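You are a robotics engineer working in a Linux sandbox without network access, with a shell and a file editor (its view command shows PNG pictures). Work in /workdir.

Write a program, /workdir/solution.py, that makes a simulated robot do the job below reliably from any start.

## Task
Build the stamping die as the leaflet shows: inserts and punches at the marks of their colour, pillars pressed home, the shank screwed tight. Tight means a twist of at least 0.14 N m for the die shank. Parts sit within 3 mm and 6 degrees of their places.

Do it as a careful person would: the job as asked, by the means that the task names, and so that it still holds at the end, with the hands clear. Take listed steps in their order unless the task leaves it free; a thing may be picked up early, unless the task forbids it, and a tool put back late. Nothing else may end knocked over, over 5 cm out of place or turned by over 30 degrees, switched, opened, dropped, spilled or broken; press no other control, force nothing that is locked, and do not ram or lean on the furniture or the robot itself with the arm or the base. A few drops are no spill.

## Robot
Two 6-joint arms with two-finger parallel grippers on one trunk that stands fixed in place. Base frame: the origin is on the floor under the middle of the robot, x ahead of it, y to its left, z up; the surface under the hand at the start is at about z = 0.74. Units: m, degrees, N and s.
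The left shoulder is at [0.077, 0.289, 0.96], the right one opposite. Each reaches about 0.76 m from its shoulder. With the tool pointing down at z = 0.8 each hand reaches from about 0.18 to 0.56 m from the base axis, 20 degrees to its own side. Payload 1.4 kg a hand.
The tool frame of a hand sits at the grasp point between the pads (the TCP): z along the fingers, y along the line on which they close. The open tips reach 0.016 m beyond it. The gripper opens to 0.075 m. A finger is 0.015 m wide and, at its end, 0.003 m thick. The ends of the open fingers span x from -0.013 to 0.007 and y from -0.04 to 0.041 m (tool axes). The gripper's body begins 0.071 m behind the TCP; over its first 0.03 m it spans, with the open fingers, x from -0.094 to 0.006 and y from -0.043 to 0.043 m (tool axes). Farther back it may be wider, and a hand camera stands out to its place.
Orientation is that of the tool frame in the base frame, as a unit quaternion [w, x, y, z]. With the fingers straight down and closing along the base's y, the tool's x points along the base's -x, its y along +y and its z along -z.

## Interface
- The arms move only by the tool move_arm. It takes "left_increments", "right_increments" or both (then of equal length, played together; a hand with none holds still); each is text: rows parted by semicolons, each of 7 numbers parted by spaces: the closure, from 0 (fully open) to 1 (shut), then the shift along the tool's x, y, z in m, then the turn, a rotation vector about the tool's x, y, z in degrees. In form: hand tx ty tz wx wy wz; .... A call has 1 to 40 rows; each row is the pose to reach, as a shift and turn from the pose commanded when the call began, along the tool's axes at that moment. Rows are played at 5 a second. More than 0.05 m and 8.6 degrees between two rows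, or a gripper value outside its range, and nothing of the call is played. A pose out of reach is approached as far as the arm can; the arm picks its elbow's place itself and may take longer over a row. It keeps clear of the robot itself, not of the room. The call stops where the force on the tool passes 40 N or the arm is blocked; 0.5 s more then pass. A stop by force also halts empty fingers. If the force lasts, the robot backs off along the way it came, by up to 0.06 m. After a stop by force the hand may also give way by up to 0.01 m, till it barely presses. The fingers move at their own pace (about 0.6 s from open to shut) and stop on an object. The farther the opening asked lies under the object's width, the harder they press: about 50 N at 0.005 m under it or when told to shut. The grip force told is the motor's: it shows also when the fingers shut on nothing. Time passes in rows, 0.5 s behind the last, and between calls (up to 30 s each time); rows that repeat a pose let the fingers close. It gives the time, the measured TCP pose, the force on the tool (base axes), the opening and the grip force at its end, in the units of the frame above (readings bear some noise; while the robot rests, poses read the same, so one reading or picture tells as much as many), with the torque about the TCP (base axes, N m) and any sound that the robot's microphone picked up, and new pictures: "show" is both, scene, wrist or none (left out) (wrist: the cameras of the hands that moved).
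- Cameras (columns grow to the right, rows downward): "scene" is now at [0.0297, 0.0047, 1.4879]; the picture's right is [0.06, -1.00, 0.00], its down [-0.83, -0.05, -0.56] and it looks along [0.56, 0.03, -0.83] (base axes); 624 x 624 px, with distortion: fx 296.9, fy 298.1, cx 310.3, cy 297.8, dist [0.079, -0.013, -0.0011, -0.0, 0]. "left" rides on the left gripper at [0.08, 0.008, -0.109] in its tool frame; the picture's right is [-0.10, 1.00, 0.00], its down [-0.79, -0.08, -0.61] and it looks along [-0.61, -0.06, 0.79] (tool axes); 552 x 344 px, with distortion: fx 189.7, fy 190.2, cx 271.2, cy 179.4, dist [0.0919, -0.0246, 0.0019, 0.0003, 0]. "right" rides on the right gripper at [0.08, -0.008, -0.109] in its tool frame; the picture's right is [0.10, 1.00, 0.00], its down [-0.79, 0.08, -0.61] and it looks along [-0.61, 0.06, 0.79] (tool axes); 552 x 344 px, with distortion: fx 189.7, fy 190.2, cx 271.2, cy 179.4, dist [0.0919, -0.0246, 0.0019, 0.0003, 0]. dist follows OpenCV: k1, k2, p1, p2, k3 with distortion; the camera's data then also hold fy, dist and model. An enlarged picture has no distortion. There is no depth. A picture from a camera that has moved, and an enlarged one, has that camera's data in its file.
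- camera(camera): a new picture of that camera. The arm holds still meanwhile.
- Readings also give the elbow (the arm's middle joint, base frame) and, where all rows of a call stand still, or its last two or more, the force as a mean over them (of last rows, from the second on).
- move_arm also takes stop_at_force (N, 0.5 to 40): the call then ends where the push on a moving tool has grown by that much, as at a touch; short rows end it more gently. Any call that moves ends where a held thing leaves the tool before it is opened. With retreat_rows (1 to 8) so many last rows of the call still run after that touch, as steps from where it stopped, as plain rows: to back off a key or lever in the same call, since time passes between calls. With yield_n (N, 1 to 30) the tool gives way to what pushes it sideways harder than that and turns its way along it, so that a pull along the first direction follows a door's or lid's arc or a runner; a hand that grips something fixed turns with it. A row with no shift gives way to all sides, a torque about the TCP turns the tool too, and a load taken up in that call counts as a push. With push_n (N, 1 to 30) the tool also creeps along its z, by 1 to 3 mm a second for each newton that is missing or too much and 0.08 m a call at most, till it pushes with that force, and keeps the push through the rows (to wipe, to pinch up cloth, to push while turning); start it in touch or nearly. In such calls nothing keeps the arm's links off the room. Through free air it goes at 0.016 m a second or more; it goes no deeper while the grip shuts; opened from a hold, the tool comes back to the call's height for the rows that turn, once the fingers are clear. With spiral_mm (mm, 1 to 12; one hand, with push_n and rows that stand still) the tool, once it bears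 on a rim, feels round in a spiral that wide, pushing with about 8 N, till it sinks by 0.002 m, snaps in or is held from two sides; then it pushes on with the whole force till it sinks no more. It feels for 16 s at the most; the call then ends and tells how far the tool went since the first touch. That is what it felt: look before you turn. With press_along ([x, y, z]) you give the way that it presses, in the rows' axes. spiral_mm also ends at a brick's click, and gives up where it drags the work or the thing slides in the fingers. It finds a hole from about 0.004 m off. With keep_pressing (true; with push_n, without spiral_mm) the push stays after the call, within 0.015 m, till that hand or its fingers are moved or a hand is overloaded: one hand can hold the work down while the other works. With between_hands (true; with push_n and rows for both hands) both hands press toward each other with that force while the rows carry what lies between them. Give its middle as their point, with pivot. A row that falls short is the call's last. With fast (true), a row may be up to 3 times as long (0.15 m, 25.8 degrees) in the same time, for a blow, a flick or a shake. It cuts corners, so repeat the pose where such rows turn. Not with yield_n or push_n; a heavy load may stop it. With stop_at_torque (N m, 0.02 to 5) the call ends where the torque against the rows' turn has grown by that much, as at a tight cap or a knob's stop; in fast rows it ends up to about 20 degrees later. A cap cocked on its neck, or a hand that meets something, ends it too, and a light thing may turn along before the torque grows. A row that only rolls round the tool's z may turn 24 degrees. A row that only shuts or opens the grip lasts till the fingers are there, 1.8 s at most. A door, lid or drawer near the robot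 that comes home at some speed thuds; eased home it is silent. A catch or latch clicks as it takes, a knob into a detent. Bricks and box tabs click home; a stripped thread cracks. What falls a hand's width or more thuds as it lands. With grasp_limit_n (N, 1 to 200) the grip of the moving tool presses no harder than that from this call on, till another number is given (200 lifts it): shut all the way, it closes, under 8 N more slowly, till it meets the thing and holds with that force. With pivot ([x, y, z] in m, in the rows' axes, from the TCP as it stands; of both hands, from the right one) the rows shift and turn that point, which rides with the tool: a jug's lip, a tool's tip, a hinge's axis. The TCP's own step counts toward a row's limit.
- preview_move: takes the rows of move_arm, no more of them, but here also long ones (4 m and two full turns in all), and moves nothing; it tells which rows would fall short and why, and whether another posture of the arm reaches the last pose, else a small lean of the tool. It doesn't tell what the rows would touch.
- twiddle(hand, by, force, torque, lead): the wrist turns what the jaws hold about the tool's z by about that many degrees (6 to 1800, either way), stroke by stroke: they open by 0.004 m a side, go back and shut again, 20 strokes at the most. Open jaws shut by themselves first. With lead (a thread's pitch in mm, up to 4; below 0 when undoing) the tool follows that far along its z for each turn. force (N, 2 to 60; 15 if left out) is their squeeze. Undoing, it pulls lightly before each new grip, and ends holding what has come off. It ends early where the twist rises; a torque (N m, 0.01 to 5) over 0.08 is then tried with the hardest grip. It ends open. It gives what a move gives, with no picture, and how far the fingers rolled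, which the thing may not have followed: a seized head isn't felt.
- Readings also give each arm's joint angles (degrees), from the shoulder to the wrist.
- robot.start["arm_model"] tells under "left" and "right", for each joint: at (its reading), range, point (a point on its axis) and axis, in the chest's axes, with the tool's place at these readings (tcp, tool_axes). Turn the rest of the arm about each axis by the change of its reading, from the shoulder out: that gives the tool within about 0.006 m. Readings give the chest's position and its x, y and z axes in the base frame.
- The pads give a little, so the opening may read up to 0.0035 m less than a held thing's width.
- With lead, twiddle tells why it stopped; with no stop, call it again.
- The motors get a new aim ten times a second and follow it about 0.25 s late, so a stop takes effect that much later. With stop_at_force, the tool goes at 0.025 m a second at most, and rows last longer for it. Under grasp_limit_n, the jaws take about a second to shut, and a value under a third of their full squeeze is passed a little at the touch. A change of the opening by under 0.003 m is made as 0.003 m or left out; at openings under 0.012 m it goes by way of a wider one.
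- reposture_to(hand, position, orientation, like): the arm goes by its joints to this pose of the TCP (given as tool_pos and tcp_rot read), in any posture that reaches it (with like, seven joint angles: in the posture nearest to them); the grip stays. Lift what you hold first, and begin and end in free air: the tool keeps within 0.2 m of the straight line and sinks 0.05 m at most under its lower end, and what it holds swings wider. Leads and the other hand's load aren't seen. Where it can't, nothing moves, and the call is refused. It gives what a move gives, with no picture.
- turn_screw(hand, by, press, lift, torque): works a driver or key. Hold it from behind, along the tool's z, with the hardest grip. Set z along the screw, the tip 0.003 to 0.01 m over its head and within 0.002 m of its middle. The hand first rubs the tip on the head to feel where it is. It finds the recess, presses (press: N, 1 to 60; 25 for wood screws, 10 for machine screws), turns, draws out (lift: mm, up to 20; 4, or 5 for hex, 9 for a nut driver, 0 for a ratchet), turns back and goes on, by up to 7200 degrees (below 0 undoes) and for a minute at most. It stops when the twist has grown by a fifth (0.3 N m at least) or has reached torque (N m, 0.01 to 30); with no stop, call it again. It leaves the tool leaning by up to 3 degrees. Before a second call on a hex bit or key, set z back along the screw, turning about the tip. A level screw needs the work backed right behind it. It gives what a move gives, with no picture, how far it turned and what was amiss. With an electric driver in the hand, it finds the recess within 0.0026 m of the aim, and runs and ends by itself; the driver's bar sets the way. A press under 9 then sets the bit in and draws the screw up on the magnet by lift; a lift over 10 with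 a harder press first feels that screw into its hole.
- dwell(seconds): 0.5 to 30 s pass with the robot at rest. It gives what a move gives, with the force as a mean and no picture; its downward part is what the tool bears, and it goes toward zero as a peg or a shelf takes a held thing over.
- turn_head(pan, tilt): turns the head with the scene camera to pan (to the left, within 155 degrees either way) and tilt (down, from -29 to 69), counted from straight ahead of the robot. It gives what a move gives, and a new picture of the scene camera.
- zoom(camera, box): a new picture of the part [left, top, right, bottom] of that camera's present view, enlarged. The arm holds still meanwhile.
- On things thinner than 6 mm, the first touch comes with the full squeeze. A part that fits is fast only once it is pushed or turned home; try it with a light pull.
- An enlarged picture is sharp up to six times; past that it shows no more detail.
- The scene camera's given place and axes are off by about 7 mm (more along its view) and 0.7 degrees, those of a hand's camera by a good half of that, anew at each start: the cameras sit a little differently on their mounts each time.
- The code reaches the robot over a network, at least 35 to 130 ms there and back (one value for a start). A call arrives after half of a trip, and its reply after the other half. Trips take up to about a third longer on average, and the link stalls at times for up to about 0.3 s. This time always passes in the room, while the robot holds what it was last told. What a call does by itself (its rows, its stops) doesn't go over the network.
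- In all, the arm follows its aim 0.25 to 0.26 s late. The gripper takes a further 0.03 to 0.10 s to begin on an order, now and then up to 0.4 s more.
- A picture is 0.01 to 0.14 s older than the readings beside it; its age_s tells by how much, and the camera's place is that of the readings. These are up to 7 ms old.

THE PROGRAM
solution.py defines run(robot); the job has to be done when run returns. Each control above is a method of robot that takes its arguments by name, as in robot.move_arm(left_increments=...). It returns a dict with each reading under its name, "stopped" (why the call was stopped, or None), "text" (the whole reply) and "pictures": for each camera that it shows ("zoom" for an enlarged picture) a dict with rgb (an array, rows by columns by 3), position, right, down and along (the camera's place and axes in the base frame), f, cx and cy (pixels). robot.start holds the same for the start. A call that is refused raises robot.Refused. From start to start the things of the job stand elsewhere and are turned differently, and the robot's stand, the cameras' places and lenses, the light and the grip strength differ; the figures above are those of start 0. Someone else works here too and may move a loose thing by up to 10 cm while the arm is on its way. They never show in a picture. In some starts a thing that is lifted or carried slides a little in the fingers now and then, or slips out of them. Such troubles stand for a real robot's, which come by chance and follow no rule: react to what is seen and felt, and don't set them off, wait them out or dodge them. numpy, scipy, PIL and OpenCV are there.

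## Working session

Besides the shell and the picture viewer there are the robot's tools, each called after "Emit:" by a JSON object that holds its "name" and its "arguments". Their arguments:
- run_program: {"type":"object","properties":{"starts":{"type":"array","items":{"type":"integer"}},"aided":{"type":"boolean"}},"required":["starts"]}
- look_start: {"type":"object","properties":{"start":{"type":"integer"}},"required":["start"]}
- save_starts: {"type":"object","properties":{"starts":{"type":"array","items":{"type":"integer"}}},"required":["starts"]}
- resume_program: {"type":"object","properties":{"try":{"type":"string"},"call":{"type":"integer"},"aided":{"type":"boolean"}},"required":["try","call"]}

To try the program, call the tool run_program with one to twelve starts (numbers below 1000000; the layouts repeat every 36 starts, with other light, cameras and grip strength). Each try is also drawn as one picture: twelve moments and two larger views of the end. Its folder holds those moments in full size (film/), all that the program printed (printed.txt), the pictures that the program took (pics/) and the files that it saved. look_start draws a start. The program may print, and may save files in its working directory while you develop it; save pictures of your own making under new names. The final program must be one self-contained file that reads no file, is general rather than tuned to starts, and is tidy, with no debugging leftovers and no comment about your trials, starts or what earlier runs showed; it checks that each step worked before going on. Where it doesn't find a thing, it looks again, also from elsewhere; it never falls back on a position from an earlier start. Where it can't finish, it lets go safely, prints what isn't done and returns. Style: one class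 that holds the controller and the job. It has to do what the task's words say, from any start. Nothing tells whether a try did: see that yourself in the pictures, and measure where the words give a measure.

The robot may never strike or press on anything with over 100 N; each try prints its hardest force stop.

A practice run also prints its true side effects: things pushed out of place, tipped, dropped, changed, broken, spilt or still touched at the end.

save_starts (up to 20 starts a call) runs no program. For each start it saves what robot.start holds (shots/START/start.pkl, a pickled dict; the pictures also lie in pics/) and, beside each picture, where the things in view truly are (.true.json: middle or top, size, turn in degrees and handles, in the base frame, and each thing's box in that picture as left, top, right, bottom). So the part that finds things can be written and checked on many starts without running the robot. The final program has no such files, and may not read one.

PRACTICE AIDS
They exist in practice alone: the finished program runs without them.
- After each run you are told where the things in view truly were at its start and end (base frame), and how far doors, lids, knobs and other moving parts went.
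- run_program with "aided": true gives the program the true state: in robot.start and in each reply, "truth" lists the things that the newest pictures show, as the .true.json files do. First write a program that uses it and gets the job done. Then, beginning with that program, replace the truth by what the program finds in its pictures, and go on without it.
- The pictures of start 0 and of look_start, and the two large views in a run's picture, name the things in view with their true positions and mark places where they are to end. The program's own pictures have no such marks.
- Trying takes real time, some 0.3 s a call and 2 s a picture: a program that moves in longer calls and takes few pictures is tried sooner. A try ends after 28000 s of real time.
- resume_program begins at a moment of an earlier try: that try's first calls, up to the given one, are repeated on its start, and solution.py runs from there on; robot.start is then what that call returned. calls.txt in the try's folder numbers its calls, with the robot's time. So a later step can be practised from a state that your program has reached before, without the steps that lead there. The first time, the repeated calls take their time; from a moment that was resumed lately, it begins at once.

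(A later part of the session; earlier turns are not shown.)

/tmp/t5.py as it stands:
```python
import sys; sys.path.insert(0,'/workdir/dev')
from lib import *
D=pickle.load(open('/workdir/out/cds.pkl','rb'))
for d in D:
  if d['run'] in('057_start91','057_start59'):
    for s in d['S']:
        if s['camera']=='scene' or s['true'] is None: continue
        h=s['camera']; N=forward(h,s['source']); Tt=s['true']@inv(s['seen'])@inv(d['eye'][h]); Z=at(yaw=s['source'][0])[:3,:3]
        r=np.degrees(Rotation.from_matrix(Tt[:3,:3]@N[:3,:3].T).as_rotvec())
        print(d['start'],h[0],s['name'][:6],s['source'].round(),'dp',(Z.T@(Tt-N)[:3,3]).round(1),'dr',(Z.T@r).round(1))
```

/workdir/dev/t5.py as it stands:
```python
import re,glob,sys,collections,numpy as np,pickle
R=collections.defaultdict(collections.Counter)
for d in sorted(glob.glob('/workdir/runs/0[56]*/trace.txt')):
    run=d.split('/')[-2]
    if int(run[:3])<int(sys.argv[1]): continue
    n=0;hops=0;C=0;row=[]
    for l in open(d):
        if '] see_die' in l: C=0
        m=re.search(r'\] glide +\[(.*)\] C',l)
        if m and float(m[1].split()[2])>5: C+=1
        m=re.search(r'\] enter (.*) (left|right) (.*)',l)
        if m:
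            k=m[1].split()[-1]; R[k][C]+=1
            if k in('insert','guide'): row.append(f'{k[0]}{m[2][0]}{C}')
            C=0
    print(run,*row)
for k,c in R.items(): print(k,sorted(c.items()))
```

```bash
cd /workdir; dev/sx 063 10; python3 dev/t5.py 63 | tail -18; grep -h "] seated guide" runs/063*/trace.txt | cut -c1-170
```

```text
== 063_start115
[288 t545 f255] seated guide False [ 0.5 -0.2  5.5  0.1  0.1  0. ] s0.28 [-0.9 -0.3 -1.5  0.6  6.9 -0.8] s0.78
[291 t549 f258] seated guide False [ 0.5  0.1  2.5 -0.   0.2 -0.1] s0.29 [-1.  -0.  -2.   0.6  7.3 -0.8] s0.77
[291 t549 f258] TROUBLE the guide is not at its seat.
[301 t573 f269] seated guide False [ 0.6 -0.3  2.1  0.1  0.1 -0.1] s0.31 [-1.  -0.  -2.1  0.4  7.2 -0.9] s0.77
[301 t573 f269] !! shove the guide cannot be reached
[301 t573 f269] TROUBLE the guide cannot be reached.
[309 t621 f307] TROUBLE the guide is not where it was.
[318 t642 f338] seated guide False [ 0.5  0.3  5.5 -0.1  0.1  0. ] s0.33 [-0.9 -0.3 -1.6  0.8  7.  -0.8] s0.80
[318 t642 f338] hunt guide stuck [319.  63. 754.] 3 true []
== 063_start123
== 063_start130
== 063_start131
[213 t442 f253] TROUBLE the guide is not where it was.
[222 t462 f281] TROUBLE the guide is not where it was.
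== 063_start132
[614 t1151 f404] shove top plate [650. 597.]
== 063_start133
== 063_start144
[126 t306 f224] TROUBLE the blue insert is not where it was.
== 063_start145
[417 t808 f345] TROUBLE the bush is not where it was.
063_start115 ir1 il0 ir1 ir1 gl0 gl6 gr0
063_start123 ir0 il0 ir0 ir0 gl2 gl1
063_start130 ir1 ir2 ir0 ir0 gl0 gl0
063_start131 ir1 ir0 ir0 il0 gl0 gl0
063_start132 ir0 il0 ir0 il0 gl4 gl2
063_start133 il0 il0 ir0 ir0 gl0 gl1
063_start144 ir0 il0 ir1 ir0 gl0 gl0
063_start145 ir0 il1 ir0 ir0 gl0 gl0
insert [(0, 24), (1, 7), (2, 1)]
guide [(0, 11), (1, 2), (2, 2), (4, 1), (6, 1)]
pillar [(0, 16)]
stripper [(0, 8)]
spring [(0, 15), (1, 1)]
bush [(0, 16)]
holder [(0, 16)]
punch [(0, 63), (2, 1)]
plate [(0, 8)]
shank [(0, 5), (1, 2), (3, 1)]
[245 t486 f248] seated guide True [-0.5 -0.5 -0.4  0.2 -0.  -0.1] s0.69
[288 t545 f255] seated guide False [ 0.5 -0.2  5.5  0.1  0.1  0. ] s0.28 [-0.9 -0.3 -1.5  0.6  6.9 -0.8] s0.78
[291 t549 f258] seated guide False [ 0.5  0.1  2.5 -0.   0.2 -0.1] s0.29 [-1.  -0.  -2.   0.6  7.3 -0.8] s0.77
[301 t573 f269] seated guide False [ 0.6 -0.3  2.1  0.1  0.1 -0.1] s0.31 [-1.  -0.  -2.1  0.4  7.2 -0.9] s0.77
[318 t642 f338] seated guide False [ 0.5  0.3  5.5 -0.1  0.1  0. ] s0.33 [-0.9 -0.3 -1.6  0.8  7.  -0.8] s0.80
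[346 t703 f343] seated guide True [-0.1  0.2 -0.9 -0.   0.   0.1] s0.75
[204 t407 f253] seated guide True [ 0.1  0.2 -0.4 -0.  -0.  -0.1] s0.64
[242 t461 f260] seated guide True [ 0.2  0.6 -0.  -0.2  0.1  0. ] s0.74
[213 t387 f249] seated guide True [ 0.2 -0.7 -0.5  0.2 -0.1 -0. ] s0.61
[236 t425 f255] seated guide True [-0.4 -0.4 -0.   0.1 -0.1  0. ] s0.71
[210 t434 f249] seated guide True [-0.4 -0.6 -0.6  0.2  0.1 -0.1] s0.62
[262 t535 f308] seated guide True [-0.3  0.  -0.1 -0.  -0.   0. ] s0.73
[255 t536 f260] seated guide True [-0.1 -0.6 -0.4  0.2 -0.1 -0.1] s0.73
[284 t583 f268] seated guide True [-0.3  0.6 -0.8 -0.2 -0.  -0. ] s0.56 [ 0.   0.6 -8.2 -0.6 -0.9  0.1] s0.55 [ 1.9  0.6 -3.7  1.1  0.5 -0.1] s0.47
[214 t431 f256] seated guide True [-0.3  0.3 -0.7 -0.1 -0.   0.1] s0.74
[244 t476 f264] seated guide True [ 0.1  0.7 -0.7 -0.2 -0.  -0.2] s0.50 [ 0.2  0.9 -8.3 -0.6 -0.2  0.1] s0.53 [-0.1 -1.  -5.5  0.4 -0.3  0.3] s0.47
[222 t464 f300] seated guide True [-0.3  0.4 -0.4 -0.2 -0.  -0.1] s0.68
[263 t533 f311] seated guide True [-0.7  0.1 -0.9 -0.  -0.1  0.1] s0.68
[216 t425 f256] seated guide True [-0.1  0.5 -1.  -0.2 -0.1 -0. ] s0.58 [ 3.3 -1.4  2.8  1.8  1.3 -0.4] s0.54 [ 3.8 -0.3 -5.   1.5  1.4 -0.6] s0.52
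[256 t494 f264] seated guide True [-0.1  0.5 -0.1 -0.2  0.1 -0. ] s0.68
```

```bash
cd /workdir && ls && wc -l src/*
```

```text
dev
lay.py
out
pics
runs
shots
solution.py
src
start0
   130 src/a_geometry.py
   266 src/b_shapes.py
   282 src/c_vision.py
   416 src/d_robot.py
   459 src/e_look.py
   431 src/f_handle.py
   286 src/g_job.py
    65 src/h_run.py
  2335 total
```

```bash
cd /workdir && ALL=1 dev/tg 063_start115 245 346 200 | head -150
```

```text
[245 t486 f247] see_die [ 2.9 3.1 1.6 0.1 -0.5 0.4] s0.68
[245 t486 f248] seated guide True [-0.5 -0.5 -0.4 0.2 -0. -0.1] s0.69
[245 t486 f248] == STEP fit_part 4 True fail 0
[247 t493 f248] travel [-0.7 -0.9 1.7] 
[248 t493 f250] find_closely guide [499.5 563. 740.6] [0.73, 0.73]
[250 t495 f250] glide [ 0.8 -0. 0.8] 51.5
[251 t496 f250] glide [1. 0.1 0.7] 38.4
[252 t497 f250] grasp guide w 9.7
[253 t499 f250] glide [-1.6 -1.1 -5.5] 43.5
[253 t499 f250] take guide left cost 0.76 tilt 15 open 28
[255 t506 f250] travel [-1.8 1.6 -0.5] 
[256 t506 f251] see_grip [-0.5 -0.1 -1. -0.1 -0.4 0. ] s0.62
[256 t506 f252] see_die [-1.5 -3.3 1.8 0.1 -0. -0.1] s0.65
[257 t507 f252] glide [ 0.1 0.5 -0.1] 70.5
[258 t508 f252] glide [-0.6 -0.3 -0.9] 64.7
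[259 t510 f252] glide [ 2.2 -0.9 7.6] C 54.2
[260 t511 f252] glide [ 0.6 1. -0.7] C 56.5
[261 t512 f252] glide [-0. 0.4 0.5] 57.8
[262 t513 f252] glide [-0. -0.8 6.8] C 53.5
[263 t514 f252] glide [-0.7 1.6 -0.5] C 56.0
[264 t515 f252] glide [-0.9 0.4 -0.7] 55.8
[265 t516 f252] glide [ 2.4 -1.2 0.9] 57.4
[266 t517 f252] glide [0.3 1.5 0.5] 56.9
[267 t519 f252] glide [-0.6 0.1 6.4] C 53.1
[268 t520 f252] glide [-0.2 1.5 -1.5] C 54.6
[269 t520 f252] glide [ 0.2 1.5 -0.3] 55.8
[270 t522 f252] glide [-0. 0.5 -0.1] 56.0
[271 t523 f252] glide [ 0.5 -0.2 6.3] C 52.9
[272 t524 f252] glide [-0.7 0.5 -0.8] C 55.1
[273 t525 f252] glide [-0.4 0.6 -0.9] 55.0
[274 t526 f252] glide [ 0.2 -1.5 6.1] C 52.8
[275 t527 f252] glide [ 0.5 -0.7 0.4] C 56.2
[276 t528 f252] glide [ 0.5 -0.7 0.3] 56.1
[277 t530 f252] glide [ 0.8 -1.3 6.2] C 52.8
[278 t531 f252] glide [-0.7 0.5 -0.8] C 55.0
[279 t532 f252] glide [ 0.3 -1.5 4. ] C 50.6
[279 t532 f252] enter guide left [-3.3 0. 0.9]
[280 t533 f252] glide [ 1.5 -0.3 4.1] C 50.7
[281 t534 f252] lean [-0. -0. -4.] [318.9 61.7 790.4] [0.0, 0.8, 5.9]
[281 t534 f252] press guide True '' 4.0 [ 3.5 -2.9 3.8]
[282 t535 f252] lean [0. 0. 0.] [319.4 61.6 790.9] [0.4, -0.4, 1.4]
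[284 t538 f252] glide [ 1.7 -1.4 0.9] 83.8
[286 t544 f252] travel [ 0.3 -0.7 -0.3] 
[288 t545 f253] see_die [ 0.9 3.1 0.8 0.1 -0.4 0. ] s0.63
[288 t545 f255] seated guide False [ 0.5 -0.2 5.5 0.1 0.1 0. ] s0.28 [-0.9 -0.3 -1.5 0.6 6.9 -0.8] s0.78
[289 t548 f255] travel [-0.5 -1.6 0.2] 
[291 t549 f256] see_die [-0.3 -1.5 0.9 0.2 -0.5 0.1] s0.60
[291 t549 f258] seated guide False [ 0.5 0.1 2.5 -0. 0.2 -0.1] s0.29 [-1. -0. -2. 0.6 7.3 -0.8] s0.77
[291 t549 f258] TROUBLE the guide is not at its seat.
[292 t550 f258] glide [-0.5 -0.4 1.2] C 124.0
[294 t560 f258] travel [ 1.5 -0.5 1.1] 
[294 t560 f258] free_hands
[297 t560 f266] review [] [] [-2. -1.4 1.8 -0.2 -0.3 -0.1] s0.65 8
[299 t572 f266] travel [ 0.2 1.6 -1. ] 
[301 t573 f267] see_die [ 1.4 0.1 0.9 0.3 -0.5 -0. ] s0.60
[301 t573 f269] seated guide False [ 0.6 -0.3 2.1 0.1 0.1 -0.1] s0.31 [-1. -0. -2.1 0.4 7.2 -0.9] s0.77
[301 t573 f269] plan_pickup guide twist_for None
[301 t573 f269] !! shove the guide cannot be reached
[301 t573 f269] TROUBLE the guide cannot be reached.
[302 t604 f269] glide [-0.6 0.3 0.7] C 122.3
[304 t614 f269] travel [ 0.1 -0.8 1.9] 
[304 t614 f269] free_hands
[307 t614 f295] review [] [('guide on its side', ([143., 578.]))] [-2.1 -0.9 1.8 -0.2 -0.3 0. ] s0.66 26
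[308 t621 f295] travel [-0.5 0. 0.2] 
[309 t621 f307] !! find_closely the guide is not where it was
[309 t621 f307] TROUBLE the guide is not where it was.
[310 t624 f307] glide [ 0.3 -0.2 -0.3] C 86.8
[311 t626 f307] travel [ 2.5 -0.8 -0.5] 
[311 t626 f307] free_hands
[314 t626 f335] review ['guide on its side'] [] [-0.4 -0.6 2. -0.2 -0.2 0. ] s0.66 28
[316 t641 f335] travel [-0.3 0.5 -0.9] 
[318 t642 f336] see_die [ 1.5 0.8 1. 0. -0.4 -0.1] s0.64
[318 t642 f338] seated guide False [ 0.5 0.3 5.5 -0.1 0.1 0. ] s0.33 [-0.9 -0.3 -1.6 0.8 7. -0.8] s0.80
[318 t642 f338] fell_in guide True stuck [0.64, 0.33, 0.8]
[318 t642 f338] hunt guide stuck [319. 63. 754.] 3 true []
[320 t653 f338] travel [0.2 0.4 1. ] 
[323 t665 f338] travel [1.2 1.4 0.7] 
[324 t665 f339] find_closely guide [316.6 62.5 754.9] [0.68]
[325 t667 f339] glide [0.3 0.6 0.9] 65.7
[326 t668 f339] glide [0.4 1.4 1.3] 53.0
[327 t669 f339] glide [-0.5 0.4 -0.6] 51.1
[328 t670 f339] grasp guide w 9.5
[329 t672 f339] glide [-0.9 -0.1 -1.5] 81.4
[329 t672 f339] take guide right cost 2.43 tilt 10 open 28
[332 t684 f339] travel [ 0.5 -1.5 -0.7] 
[333 t684 f340] see_grip [-0.4 -1.7 1. 0. 0.1 0.2] s0.70
[333 t684 f341] see_die [-0. -2.2 -0.9 0.2 0.3 0.1] s0.60
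[334 t686 f341] glide [-0.8 -0.6 -0.8] 67.6
[335 t687 f341] glide [-0.2 -1.2 -0.5] 62.9
[336 t688 f341] glide [-0.6 0.3 -1.4] 62.0
[337 t689 f341] glide [-0.9 0.9 1.2] C 45.6
[337 t689 f341] enter guide right [-0. 0. 0.]
[338 t690 f341] glide [-0.5 0.3 0.5] C 44.9
[339 t691 f341] lean [-0. -0. -4.] [320.2 59.9 783.4] [-1.1, -1.3, 4.4]
[339 t691 f341] press guide True '' 4.0 [-0.4 -0.6 -1. ]
[340 t692 f341] lean [0. 0. 0.] [319.6 61. 783.9] [-0.8, -1.6, 0.8]
[342 t695 f341] glide [2.3 0.6 1.3] 77.2
[344 t702 f341] travel [-0.8 0. -0.7] 
[346 t703 f342] see_die [-1.7 1.1 -1.3 0.1 -0.3 0. ] s0.58
[346 t703 f343] seated guide True [-0.1 0.2 -0.9 -0. 0. 0.1] s0.75
[346 t703 f343] == STEP fit_part 5 True fail 3
```

```bash
cd /workdir && cat src/g_job.py src/h_run.py
```

```text
    # ---- fitting parts to the die

    def assembly(self):
        return [self.shoe] + [part for part in self.parts if part.state == "fitted"]

    def place_die(self, pose):
        for part in self.assembly():
            part.pose = levelled(pose) @ part.seat

    def see_die(self, view, others, leave_out=None):
        """The shoe's pose as the view shows it, from a match of the shoe and all that is on it."""
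        bodies = [body(part) for part in self.assembly() if part is not leave_out]
        fit = align(view, bodies, others + view.own, self.shoe.pose @ at(z=40), DIE_SPREAD)
        if fit.support < 0.35:
            raise Trouble("the die is not seen where it was")
        seen = fit.move @ self.shoe.pose
        self.place_die(seen)
        return seen

    def look_at_die(self, hand, part_body):
        return self.look(hand, np.vstack([corners_of([part_body]), carry(self.shoe.pose, outline(170, 80, 0, 24))]), 4)

    def sight_seat(self, hand, seat, jarred):
        """Holds the part over its seat, a plate beside it, and looks at both; gives the tool's pose at the seat."""
        arm = self.arms[hand]
        shape, how = SHAPES[arm.held.kind], HANDLING[arm.held.kind]
        sides = np.array([-72, 72] if arm.held.kind in PLATES else [0])
        poses = at(z=how.rise) @ self.shoe.pose @ seat @ at(y=sides) @ inv(arm.grip)
        self.travel(hand, poses[strain(self.joints_for(hand, poses)).argmin()])
        view = self.look_at_die(hand, self.held_body(hand))
        self.see_grip(hand, view, jarred)
        return self.see_die(view, [(shape, self.tool(hand, view.source) @ arm.grip)]) @ seat @ inv(arm.grip)

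    def enter(self, hand, goal, height, hops):
        """Takes the held part past a rim that it meets at that height above its goal.

        While the part lands on the rim, it hops to places round about. Gives the goal that led in, or None.
        """
        arm = self.arms[hand]
        depth, landed, point = min(height, 11), min(height, 11), arm.grip[:3, 3]
        if arm.held.kind == "guide":  # with one end on the rim it tips, and so goes half the way
            depth, landed = height, height / 2 - 1
        for count, hop in enumerate(hops):
            aim = hopped(goal, hop)
            inner = aim @ self.raised(hand, height - depth)
            if count:
                above = inner @ self.raised(hand, self.miss(hand, inner, point)[2] + 3)
                self.glide(hand, above, 5, free=False)
                self.settle(hand, above, 0.9, point)
            self.glide(hand, inner, 4, free=False)
            miss = self.miss(hand, inner, point)
            if miss[2] < (landed + HANDLING[arm.held.kind].proud - 0.5) / 2 and norm(miss[:2]) < 5:
                return aim
        return None

    def raised(self, hand, height):
        """The move of the tool that raises the held part along its own axis."""
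        grip = self.arms[hand].grip
        return grip @ at(z=height) @ inv(grip)

    def lower(self, hand, goal, short):
        """Takes the held part down past all rims to its seat, or so far short of it; tells if it got there."""
        arm = self.arms[hand]
        how, point = HANDLING[arm.held.kind], arm.grip[:3, 3]
        if norm(self.miss(hand, goal)[:2]) > 20:
            self.glide(hand, goal @ self.raised(hand, how.rise))
        for gap in (8, 3):
            above = goal @ self.raised(hand, how.rims[0] - how.seat + gap)
            self.glide(hand, above, 9)
        self.settle(hand, above, 0.9, point)
        for rim in [rim for rim in how.rims if rim > how.seat + short]:
            if rim != how.rims[0]:
                self.glide(hand, goal @ self.raised(hand, rim - how.seat + 2), 7, free=False)
            goal = self.enter(hand, goal, rim - how.seat, HOPS[:1] if arm.held.kind == "pillar" else HOPS)
            if goal is None:
                return False
        self.glide(hand, goal @ self.raised(hand, short), 7, free=False)
        return True

    def press(self, hand, goal):
        """Pushes the held part onto its seat, a pillar harder and harder until it snaps in; tells if it is there."""
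        arm = self.arms[hand]
        how, point = HANDLING[arm.held.kind], arm.grip[:3, 3]
        self.lean(hand, -how.push * UP)
        if arm.held.kind != "pillar":
            return self.miss(hand, goal, point)[2] < how.proud + 1.5
        for push in PRESS:
            miss = self.miss(hand, goal, point)
            if "snap" not in self.heard and norm(miss[:2]) < 7 and miss[2] < 8:
                self.lean(hand, -push * UP)
        return "snap" in self.heard

    def mount(self, hand, seat, short=0):
        """Carries the held part to its seat and lets it go there."""
        part = self.arms[hand].held
        how, part.seat = HANDLING[part.kind], seat
        # Each landing on the rim swings a pillar in the fingers, so it is looked at anew for each hop.
        for tries, hop in enumerate(HOPS[:7] if part.name == "pillar" else HOPS[:1] * (3 + (part.name in RACKED))):
            goal = hopped(self.sight_seat(hand, seat, tries > 0), hop)
            if self.lower(hand, goal, short) and (short or self.press(hand, goal)):
                break
            self.glide(hand, goal @ self.raised(hand, how.rise), force=how.weight * UP, free=False)
        else:
            raise Trouble(f"the {part.kind} does not go in")
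        part.state = "fitted"
        self.release(hand, min(how.rise, 45))
        part.pose = self.shoe.pose @ seat

    def seated(self, hand, part, proud, least=0.33):
        """Whether a part is seen at its seat, or at most so far above it; else notes that it is stuck or lost."""
        self.set_opening(hand, OPEN)
        part.state = "fitted"
        view = self.look_at_die(hand, body(part))
        shoe = self.see_die(view, [body(part)], part)
        others = [(SHAPES[other.kind], shoe @ other.seat) for other in self.assembly() if other is not part] + view.own
        shape, seat, fits = SHAPES[part.kind], shoe @ part.seat, []
        for rise, spread in [(0, (0.5, 0.5, 3, 0.4, 0.4, 0.4))] + [(rise, (1.5, 1.5, 4, 2, 4, 1)) for rise in (8, 18)]:
            pose = seat @ at(z=rise)
            fit = align(view, [(shape, pose)], others, pose, spread)
            fits.append((fit.support - (rise > 0) * 0.18, fit.move @ pose))
            if fit.support > 0.6:
                break
        support, pose = max(fits, key=lambda fit: fit[0])
        if support < least:
            part.lose(part.pose)
        elif (corners_of([(shape, pose)]) - corners_of([(shape, seat)]))[:, 2].max() > proud:
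            part.state, part.pose = "stuck", self.shoe.pose @ inv(shoe) @ pose
        return part.state == "fitted"

    def seated_aslant(self, hand, part, proud, least=0.33):
        """The same, seen from one side; a guide shows its slant only across its length."""
        seat, bearing = self.shoe.pose @ part.seat, self.random.uniform(-80, 80)
        if part.name == "guide":
            bearing = (heading(seat) - bearing_of(seat[:3, 3] - SHOULDERS[hand])) % 180 - 90 + bearing / 4
        part.pose = seat if part.pose is None else part.pose
        self.visit(hand, seat[:3, 3] + HANDLING[part.kind].height * UP, (bearing, 10, 190))
        return self.seated(hand, part, proud, least)

    def inspect(self, hand, part, proud):
        first_look = self.seated_aslant if part.name == "guide" else self.seated
        if not first_look(hand, part, proud) and not self.seated_aslant(hand, part, proud):
            raise Trouble(f"the {part.name} is not at its seat")

    def seat_for(self, kind):
        """Where the next part of a kind belongs, in the shoe's frame."""
        fitted = sum(part.kind == kind for part in self.assembly())
        if kind == "guide":
            return at(0, SLOTS[fitted], HANDLING[kind].seat)
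        along = POSTS[fitted] if ORDER.count(kind) == 2 else self.stations.get(kind.split()[0], 0)
        return at(along, 0, HANDLING[kind].seat)

    def next_part(self, name):
        """The nearest part of that name that is not fitted yet."""
        spares = [part for part in self.parts if part.name == name and part.state != "fitted"]
        if all(part.pose is None for part in spares):
            self.seek(spares)
        spares = [part for part in spares if part.pose is not None]
        if not spares:
            raise Trouble(f"no {name} is to be found")
        return min(spares, key=lambda part: norm(part.pose[:3, 3] - self.shoe.pose[:3, 3]))

    def mount_fallen(self, part, seat):
        """Takes a part of the rack from where it lies straight to its seat, with the hand leaning; gives the hand."""
        kind, rest = part.kind, SHAPES[part.kind].rest
        plan = self.take(part, target=self.shoe.pose @ seat, stances=RIGHTING)
        arm = self.arms[plan.hand]
        part.kind, arm.grip = part.name, arm.grip @ rest
        try:
            self.mount(plan.hand, seat @ plan.turn, HANDLING[kind].short)
        finally:
            if arm.held and part.state != "fitted" and "snap" not in self.heard:
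                part.kind, arm.grip = kind, arm.grip @ inv(rest)
        self.visit(plan.hand, part.pose[:3, 3] + HANDLING[part.kind].height * UP, (0, 0, 190))
        return plan.hand

    def fit_part(self, count):
        """Fits the part that has this many before it in the leaflet's order."""
        if count and not self.failures and ORDER[count].split()[-1] != ORDER[count - 1].split()[-1]:
            self.review()
        self.retrieve(ORDER[count])
        if len(self.assembly()) > count + 1:
            return
        if self.failures and not count:
            self.bring_shoe()
        part, seat = self.next_part(ORDER[count]), self.seat_for(ORDER[count])
        while part.kind in FALLS and part.name not in RACKED:
            self.turn_over(part)
        if part.kind in FALLS:
            hand = self.mount_fallen(part, seat)
        else:
            plan = self.take(part, target=self.shoe.pose @ seat)
            hand = plan.hand
            self.mount(hand, seat @ plan.turn)
        self.inspect(hand, part, HANDLING[part.kind].proud)

    def fell_in(self, part, place):
        """Whether a lost part, thought to be at a place, is seen at its seat or in the rack if either is near."""
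        hand, how = self.nearest_hand(at(*place)), HANDLING[part.name]
        if part.seat is not None and norm(place - (self.shoe.pose @ part.seat)[:2, 3]) < 12:
            part.kind = part.name
            self.use(hand)
            self.seated_aslant(hand, part, how.proud, 0.55)
        elif part.home is not None and norm(place - part.home[:2, 3]) < 20 and not part.ruled_out(part.home, 20):
            self.use(hand)
            self.set_opening(hand, OPEN)
            self.visit(hand, part.home[:3, 3] + how.height / 2 * UP, (self.random.uniform(-40, 40), 10, 220))
            view = self.look(hand, corners_of([(SHAPES[part.name], part.home)]), 18)
            if self.see_perched(view, part, part.name, part.home).support > 0.5:
                part.kind, part.pose, part.state = part.name, part.home, "racked"
        return part.pose is not None

    def hunt(self, part):
        """Looks for a lost part: at its seat, in the rack, on the bench, on or in other things."""
        if self.fell_in(part, part.traces[0]):
            return
        fit = self.find_fallen(part)
        if fit and not self.fell_in(part, fit.pose[:2, 3]):
            part.kind, part.pose, part.state = fit.kind, fit.pose, fit.state

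    def retrieve(self, wanted=None):
        """Looks again at stuck parts, hunts lost ones (without trouble only the wanted) and clears propped ones."""
        for part in self.parts:
            if part.state == "stuck":
                self.seated_aslant(self.nearest_hand(part.pose), part, HANDLING[part.kind].proud)
            if part.pose is None and part.traces and (self.failures or part.name == wanted):
                self.hunt(part)
            if part.state == "propped":
                self.put_away(self.pick_up(part))

    # ---- screwing the shank

    def stroke(self, hand, shank):
        """Joints, 2 degrees apart, for the longest clockwise turn that the hand can make round the shank."""
        yaws = np.arange(0, -720, -2)
        joints = self.joints_for(hand, shank.pose @ at(z=2, yaw=yaws) @ grips("shank", 0)[0])
        limits = np.flatnonzero(slack(joints) < 6)
        longest = np.diff(limits).argmax()
        path = joints[limits[longest] + 1:limits[longest + 1]]
        if len(path) < 30:
            raise Trouble("the shank is out of reach")
        return path

    def twist(self, hand):
        return self.reading[hand + "_torque"][2]

    def turn_shank(self, hand, shank, path, loads):
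        """Grips the shank, turns it through one stroke or until it is tight, and lets go; adds to the loads felt."""
        self.follow(hand, path[1:7:2])
        idle = [self.twist(hand)]
        self.clasp(hand, shank, HANDLING["shank"].width)
        place = 5
        while place < len(path) - 1 and not tight(loads):
            easy = max(loads[-3:]) < 0.08
            step = min(9 if easy else 1, len(path) - 1 - place)
            place += step
            self.follow(hand, path[place:place - step:-3][::-1], -3 * UP, False)
            loads.append(self.twist(hand) - np.median(idle[-5:]))
            if easy and loads[-1] < 0.08:
                idle.append(self.twist(hand))
        self.lean(hand, np.zeros(3))
        self.set_opening(hand, 44)

    def tighten(self):
        """Screws the shank down stroke by stroke until the twist has risen."""
        if self.failures:
            self.fit_part(len(ORDER) - 1)
        shank = next(part for part in self.parts if part.kind == "shank")
        hand = self.nearest_hand(shank.pose)
        self.use(hand)
        path = self.stroke(hand, shank)
        self.travel(hand, at(z=40) @ self.tool(hand, path[len(path) // 6]))
        self.inspect(hand, shank, HANDLING["shank"].proud)
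        path, loads = self.stroke(hand, shank), [0.0]
        self.arms[hand].opening = 44
        self.glide(hand, self.tool(hand, path[len(path) // 6]))
        self.follow(hand, path[len(path) // 6::-3])
        for _ in range(1 + 900 // len(path)):
            self.turn_shank(hand, shank, path, loads)
            if tight(loads):
                break
            self.follow(hand, path[::-3])
        else:
            raise Trouble("the shank does not come tight")
        self.withdraw(hand)
        self.inspect(hand, shank, 3.5)

    # ---- the whole job

    def review(self):
        """Finds the die and all loose parts anew in the scene camera's view."""
        self.use(None)
        view = self.panorama()
        fit = align(view, [body(part) for part in self.assembly()], view.own, self.shoe.pose, SCENE_SPREAD)
        if fit.support > 0.5:
            self.place_die(grounded(fit.move @ self.shoe.pose, view))
        else:
            fit = self.spot(view, self.shoe, 130, SCENE_SPREAD)
            if fit:
                self.place_die(grounded(fit.pose, view))
        self.take_stock(view)

    def free_hands(self):
        """Puts back what the hands hold and takes them out of the way."""
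        for hand, arm in self.arms.items():
            if arm.lost:
                self.regain(hand)
            part = arm.held
            if part and part is not self.shoe and not self.holds(hand):
                part.lose(self.tool(hand) @ arm.grip)
                arm.held = None
            elif part is self.shoe or part and (part.state == "fitted" or "snap" in self.heard):
                part.state = "loose" if part is self.shoe else "fitted"
                self.release(hand, 25)
            elif part:
                arm.snags += 1
                (self.put_away if arm.snags <= 3 else self.let_go)(hand)
            if arm.opening == 0:
                self.lean(hand, np.zeros(3))
                if self.width(hand) > 2:
                    self.set_opening(hand, self.width(hand) + 2 * SLACK)
            if self.tool(hand)[2, 3] < TABLE + 200:
                self.withdraw(hand)
        self.use(None)

    def attempt(self, step, *arguments):
        """Does a step; after trouble it clears the hands, looks again and starts the step anew."""
        for self.failures in range(TRIES):
            try:
                if self.failures:
                    self.free_hands()
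                    if self.mat is not None:
                        self.review()
                step(*arguments)
                return True
            except (Trouble, self.robot.Refused, ValueError) as trouble:
                print(f"Trouble: {trouble}.")
        return False

    def build(self):
        """Does the leaflet's steps in their order, clears the hands and tells what is not done."""
        steps = [("finding the parts", self.survey), ("placing the shoe", self.bring_shoe),
                 *[(kind, self.fit_part, count) for count, kind in enumerate(ORDER)],
                 ("tightening the shank", self.tighten)]
        while steps and self.attempt(*steps[0][1:]):
            steps.pop(0)
        self.attempt(self.free_hands)
        print("Not done: " + ", ".join(step[0] for step in steps) if steps else "The die is built.")


def run(robot):
    DieBuilder(robot).build()
```

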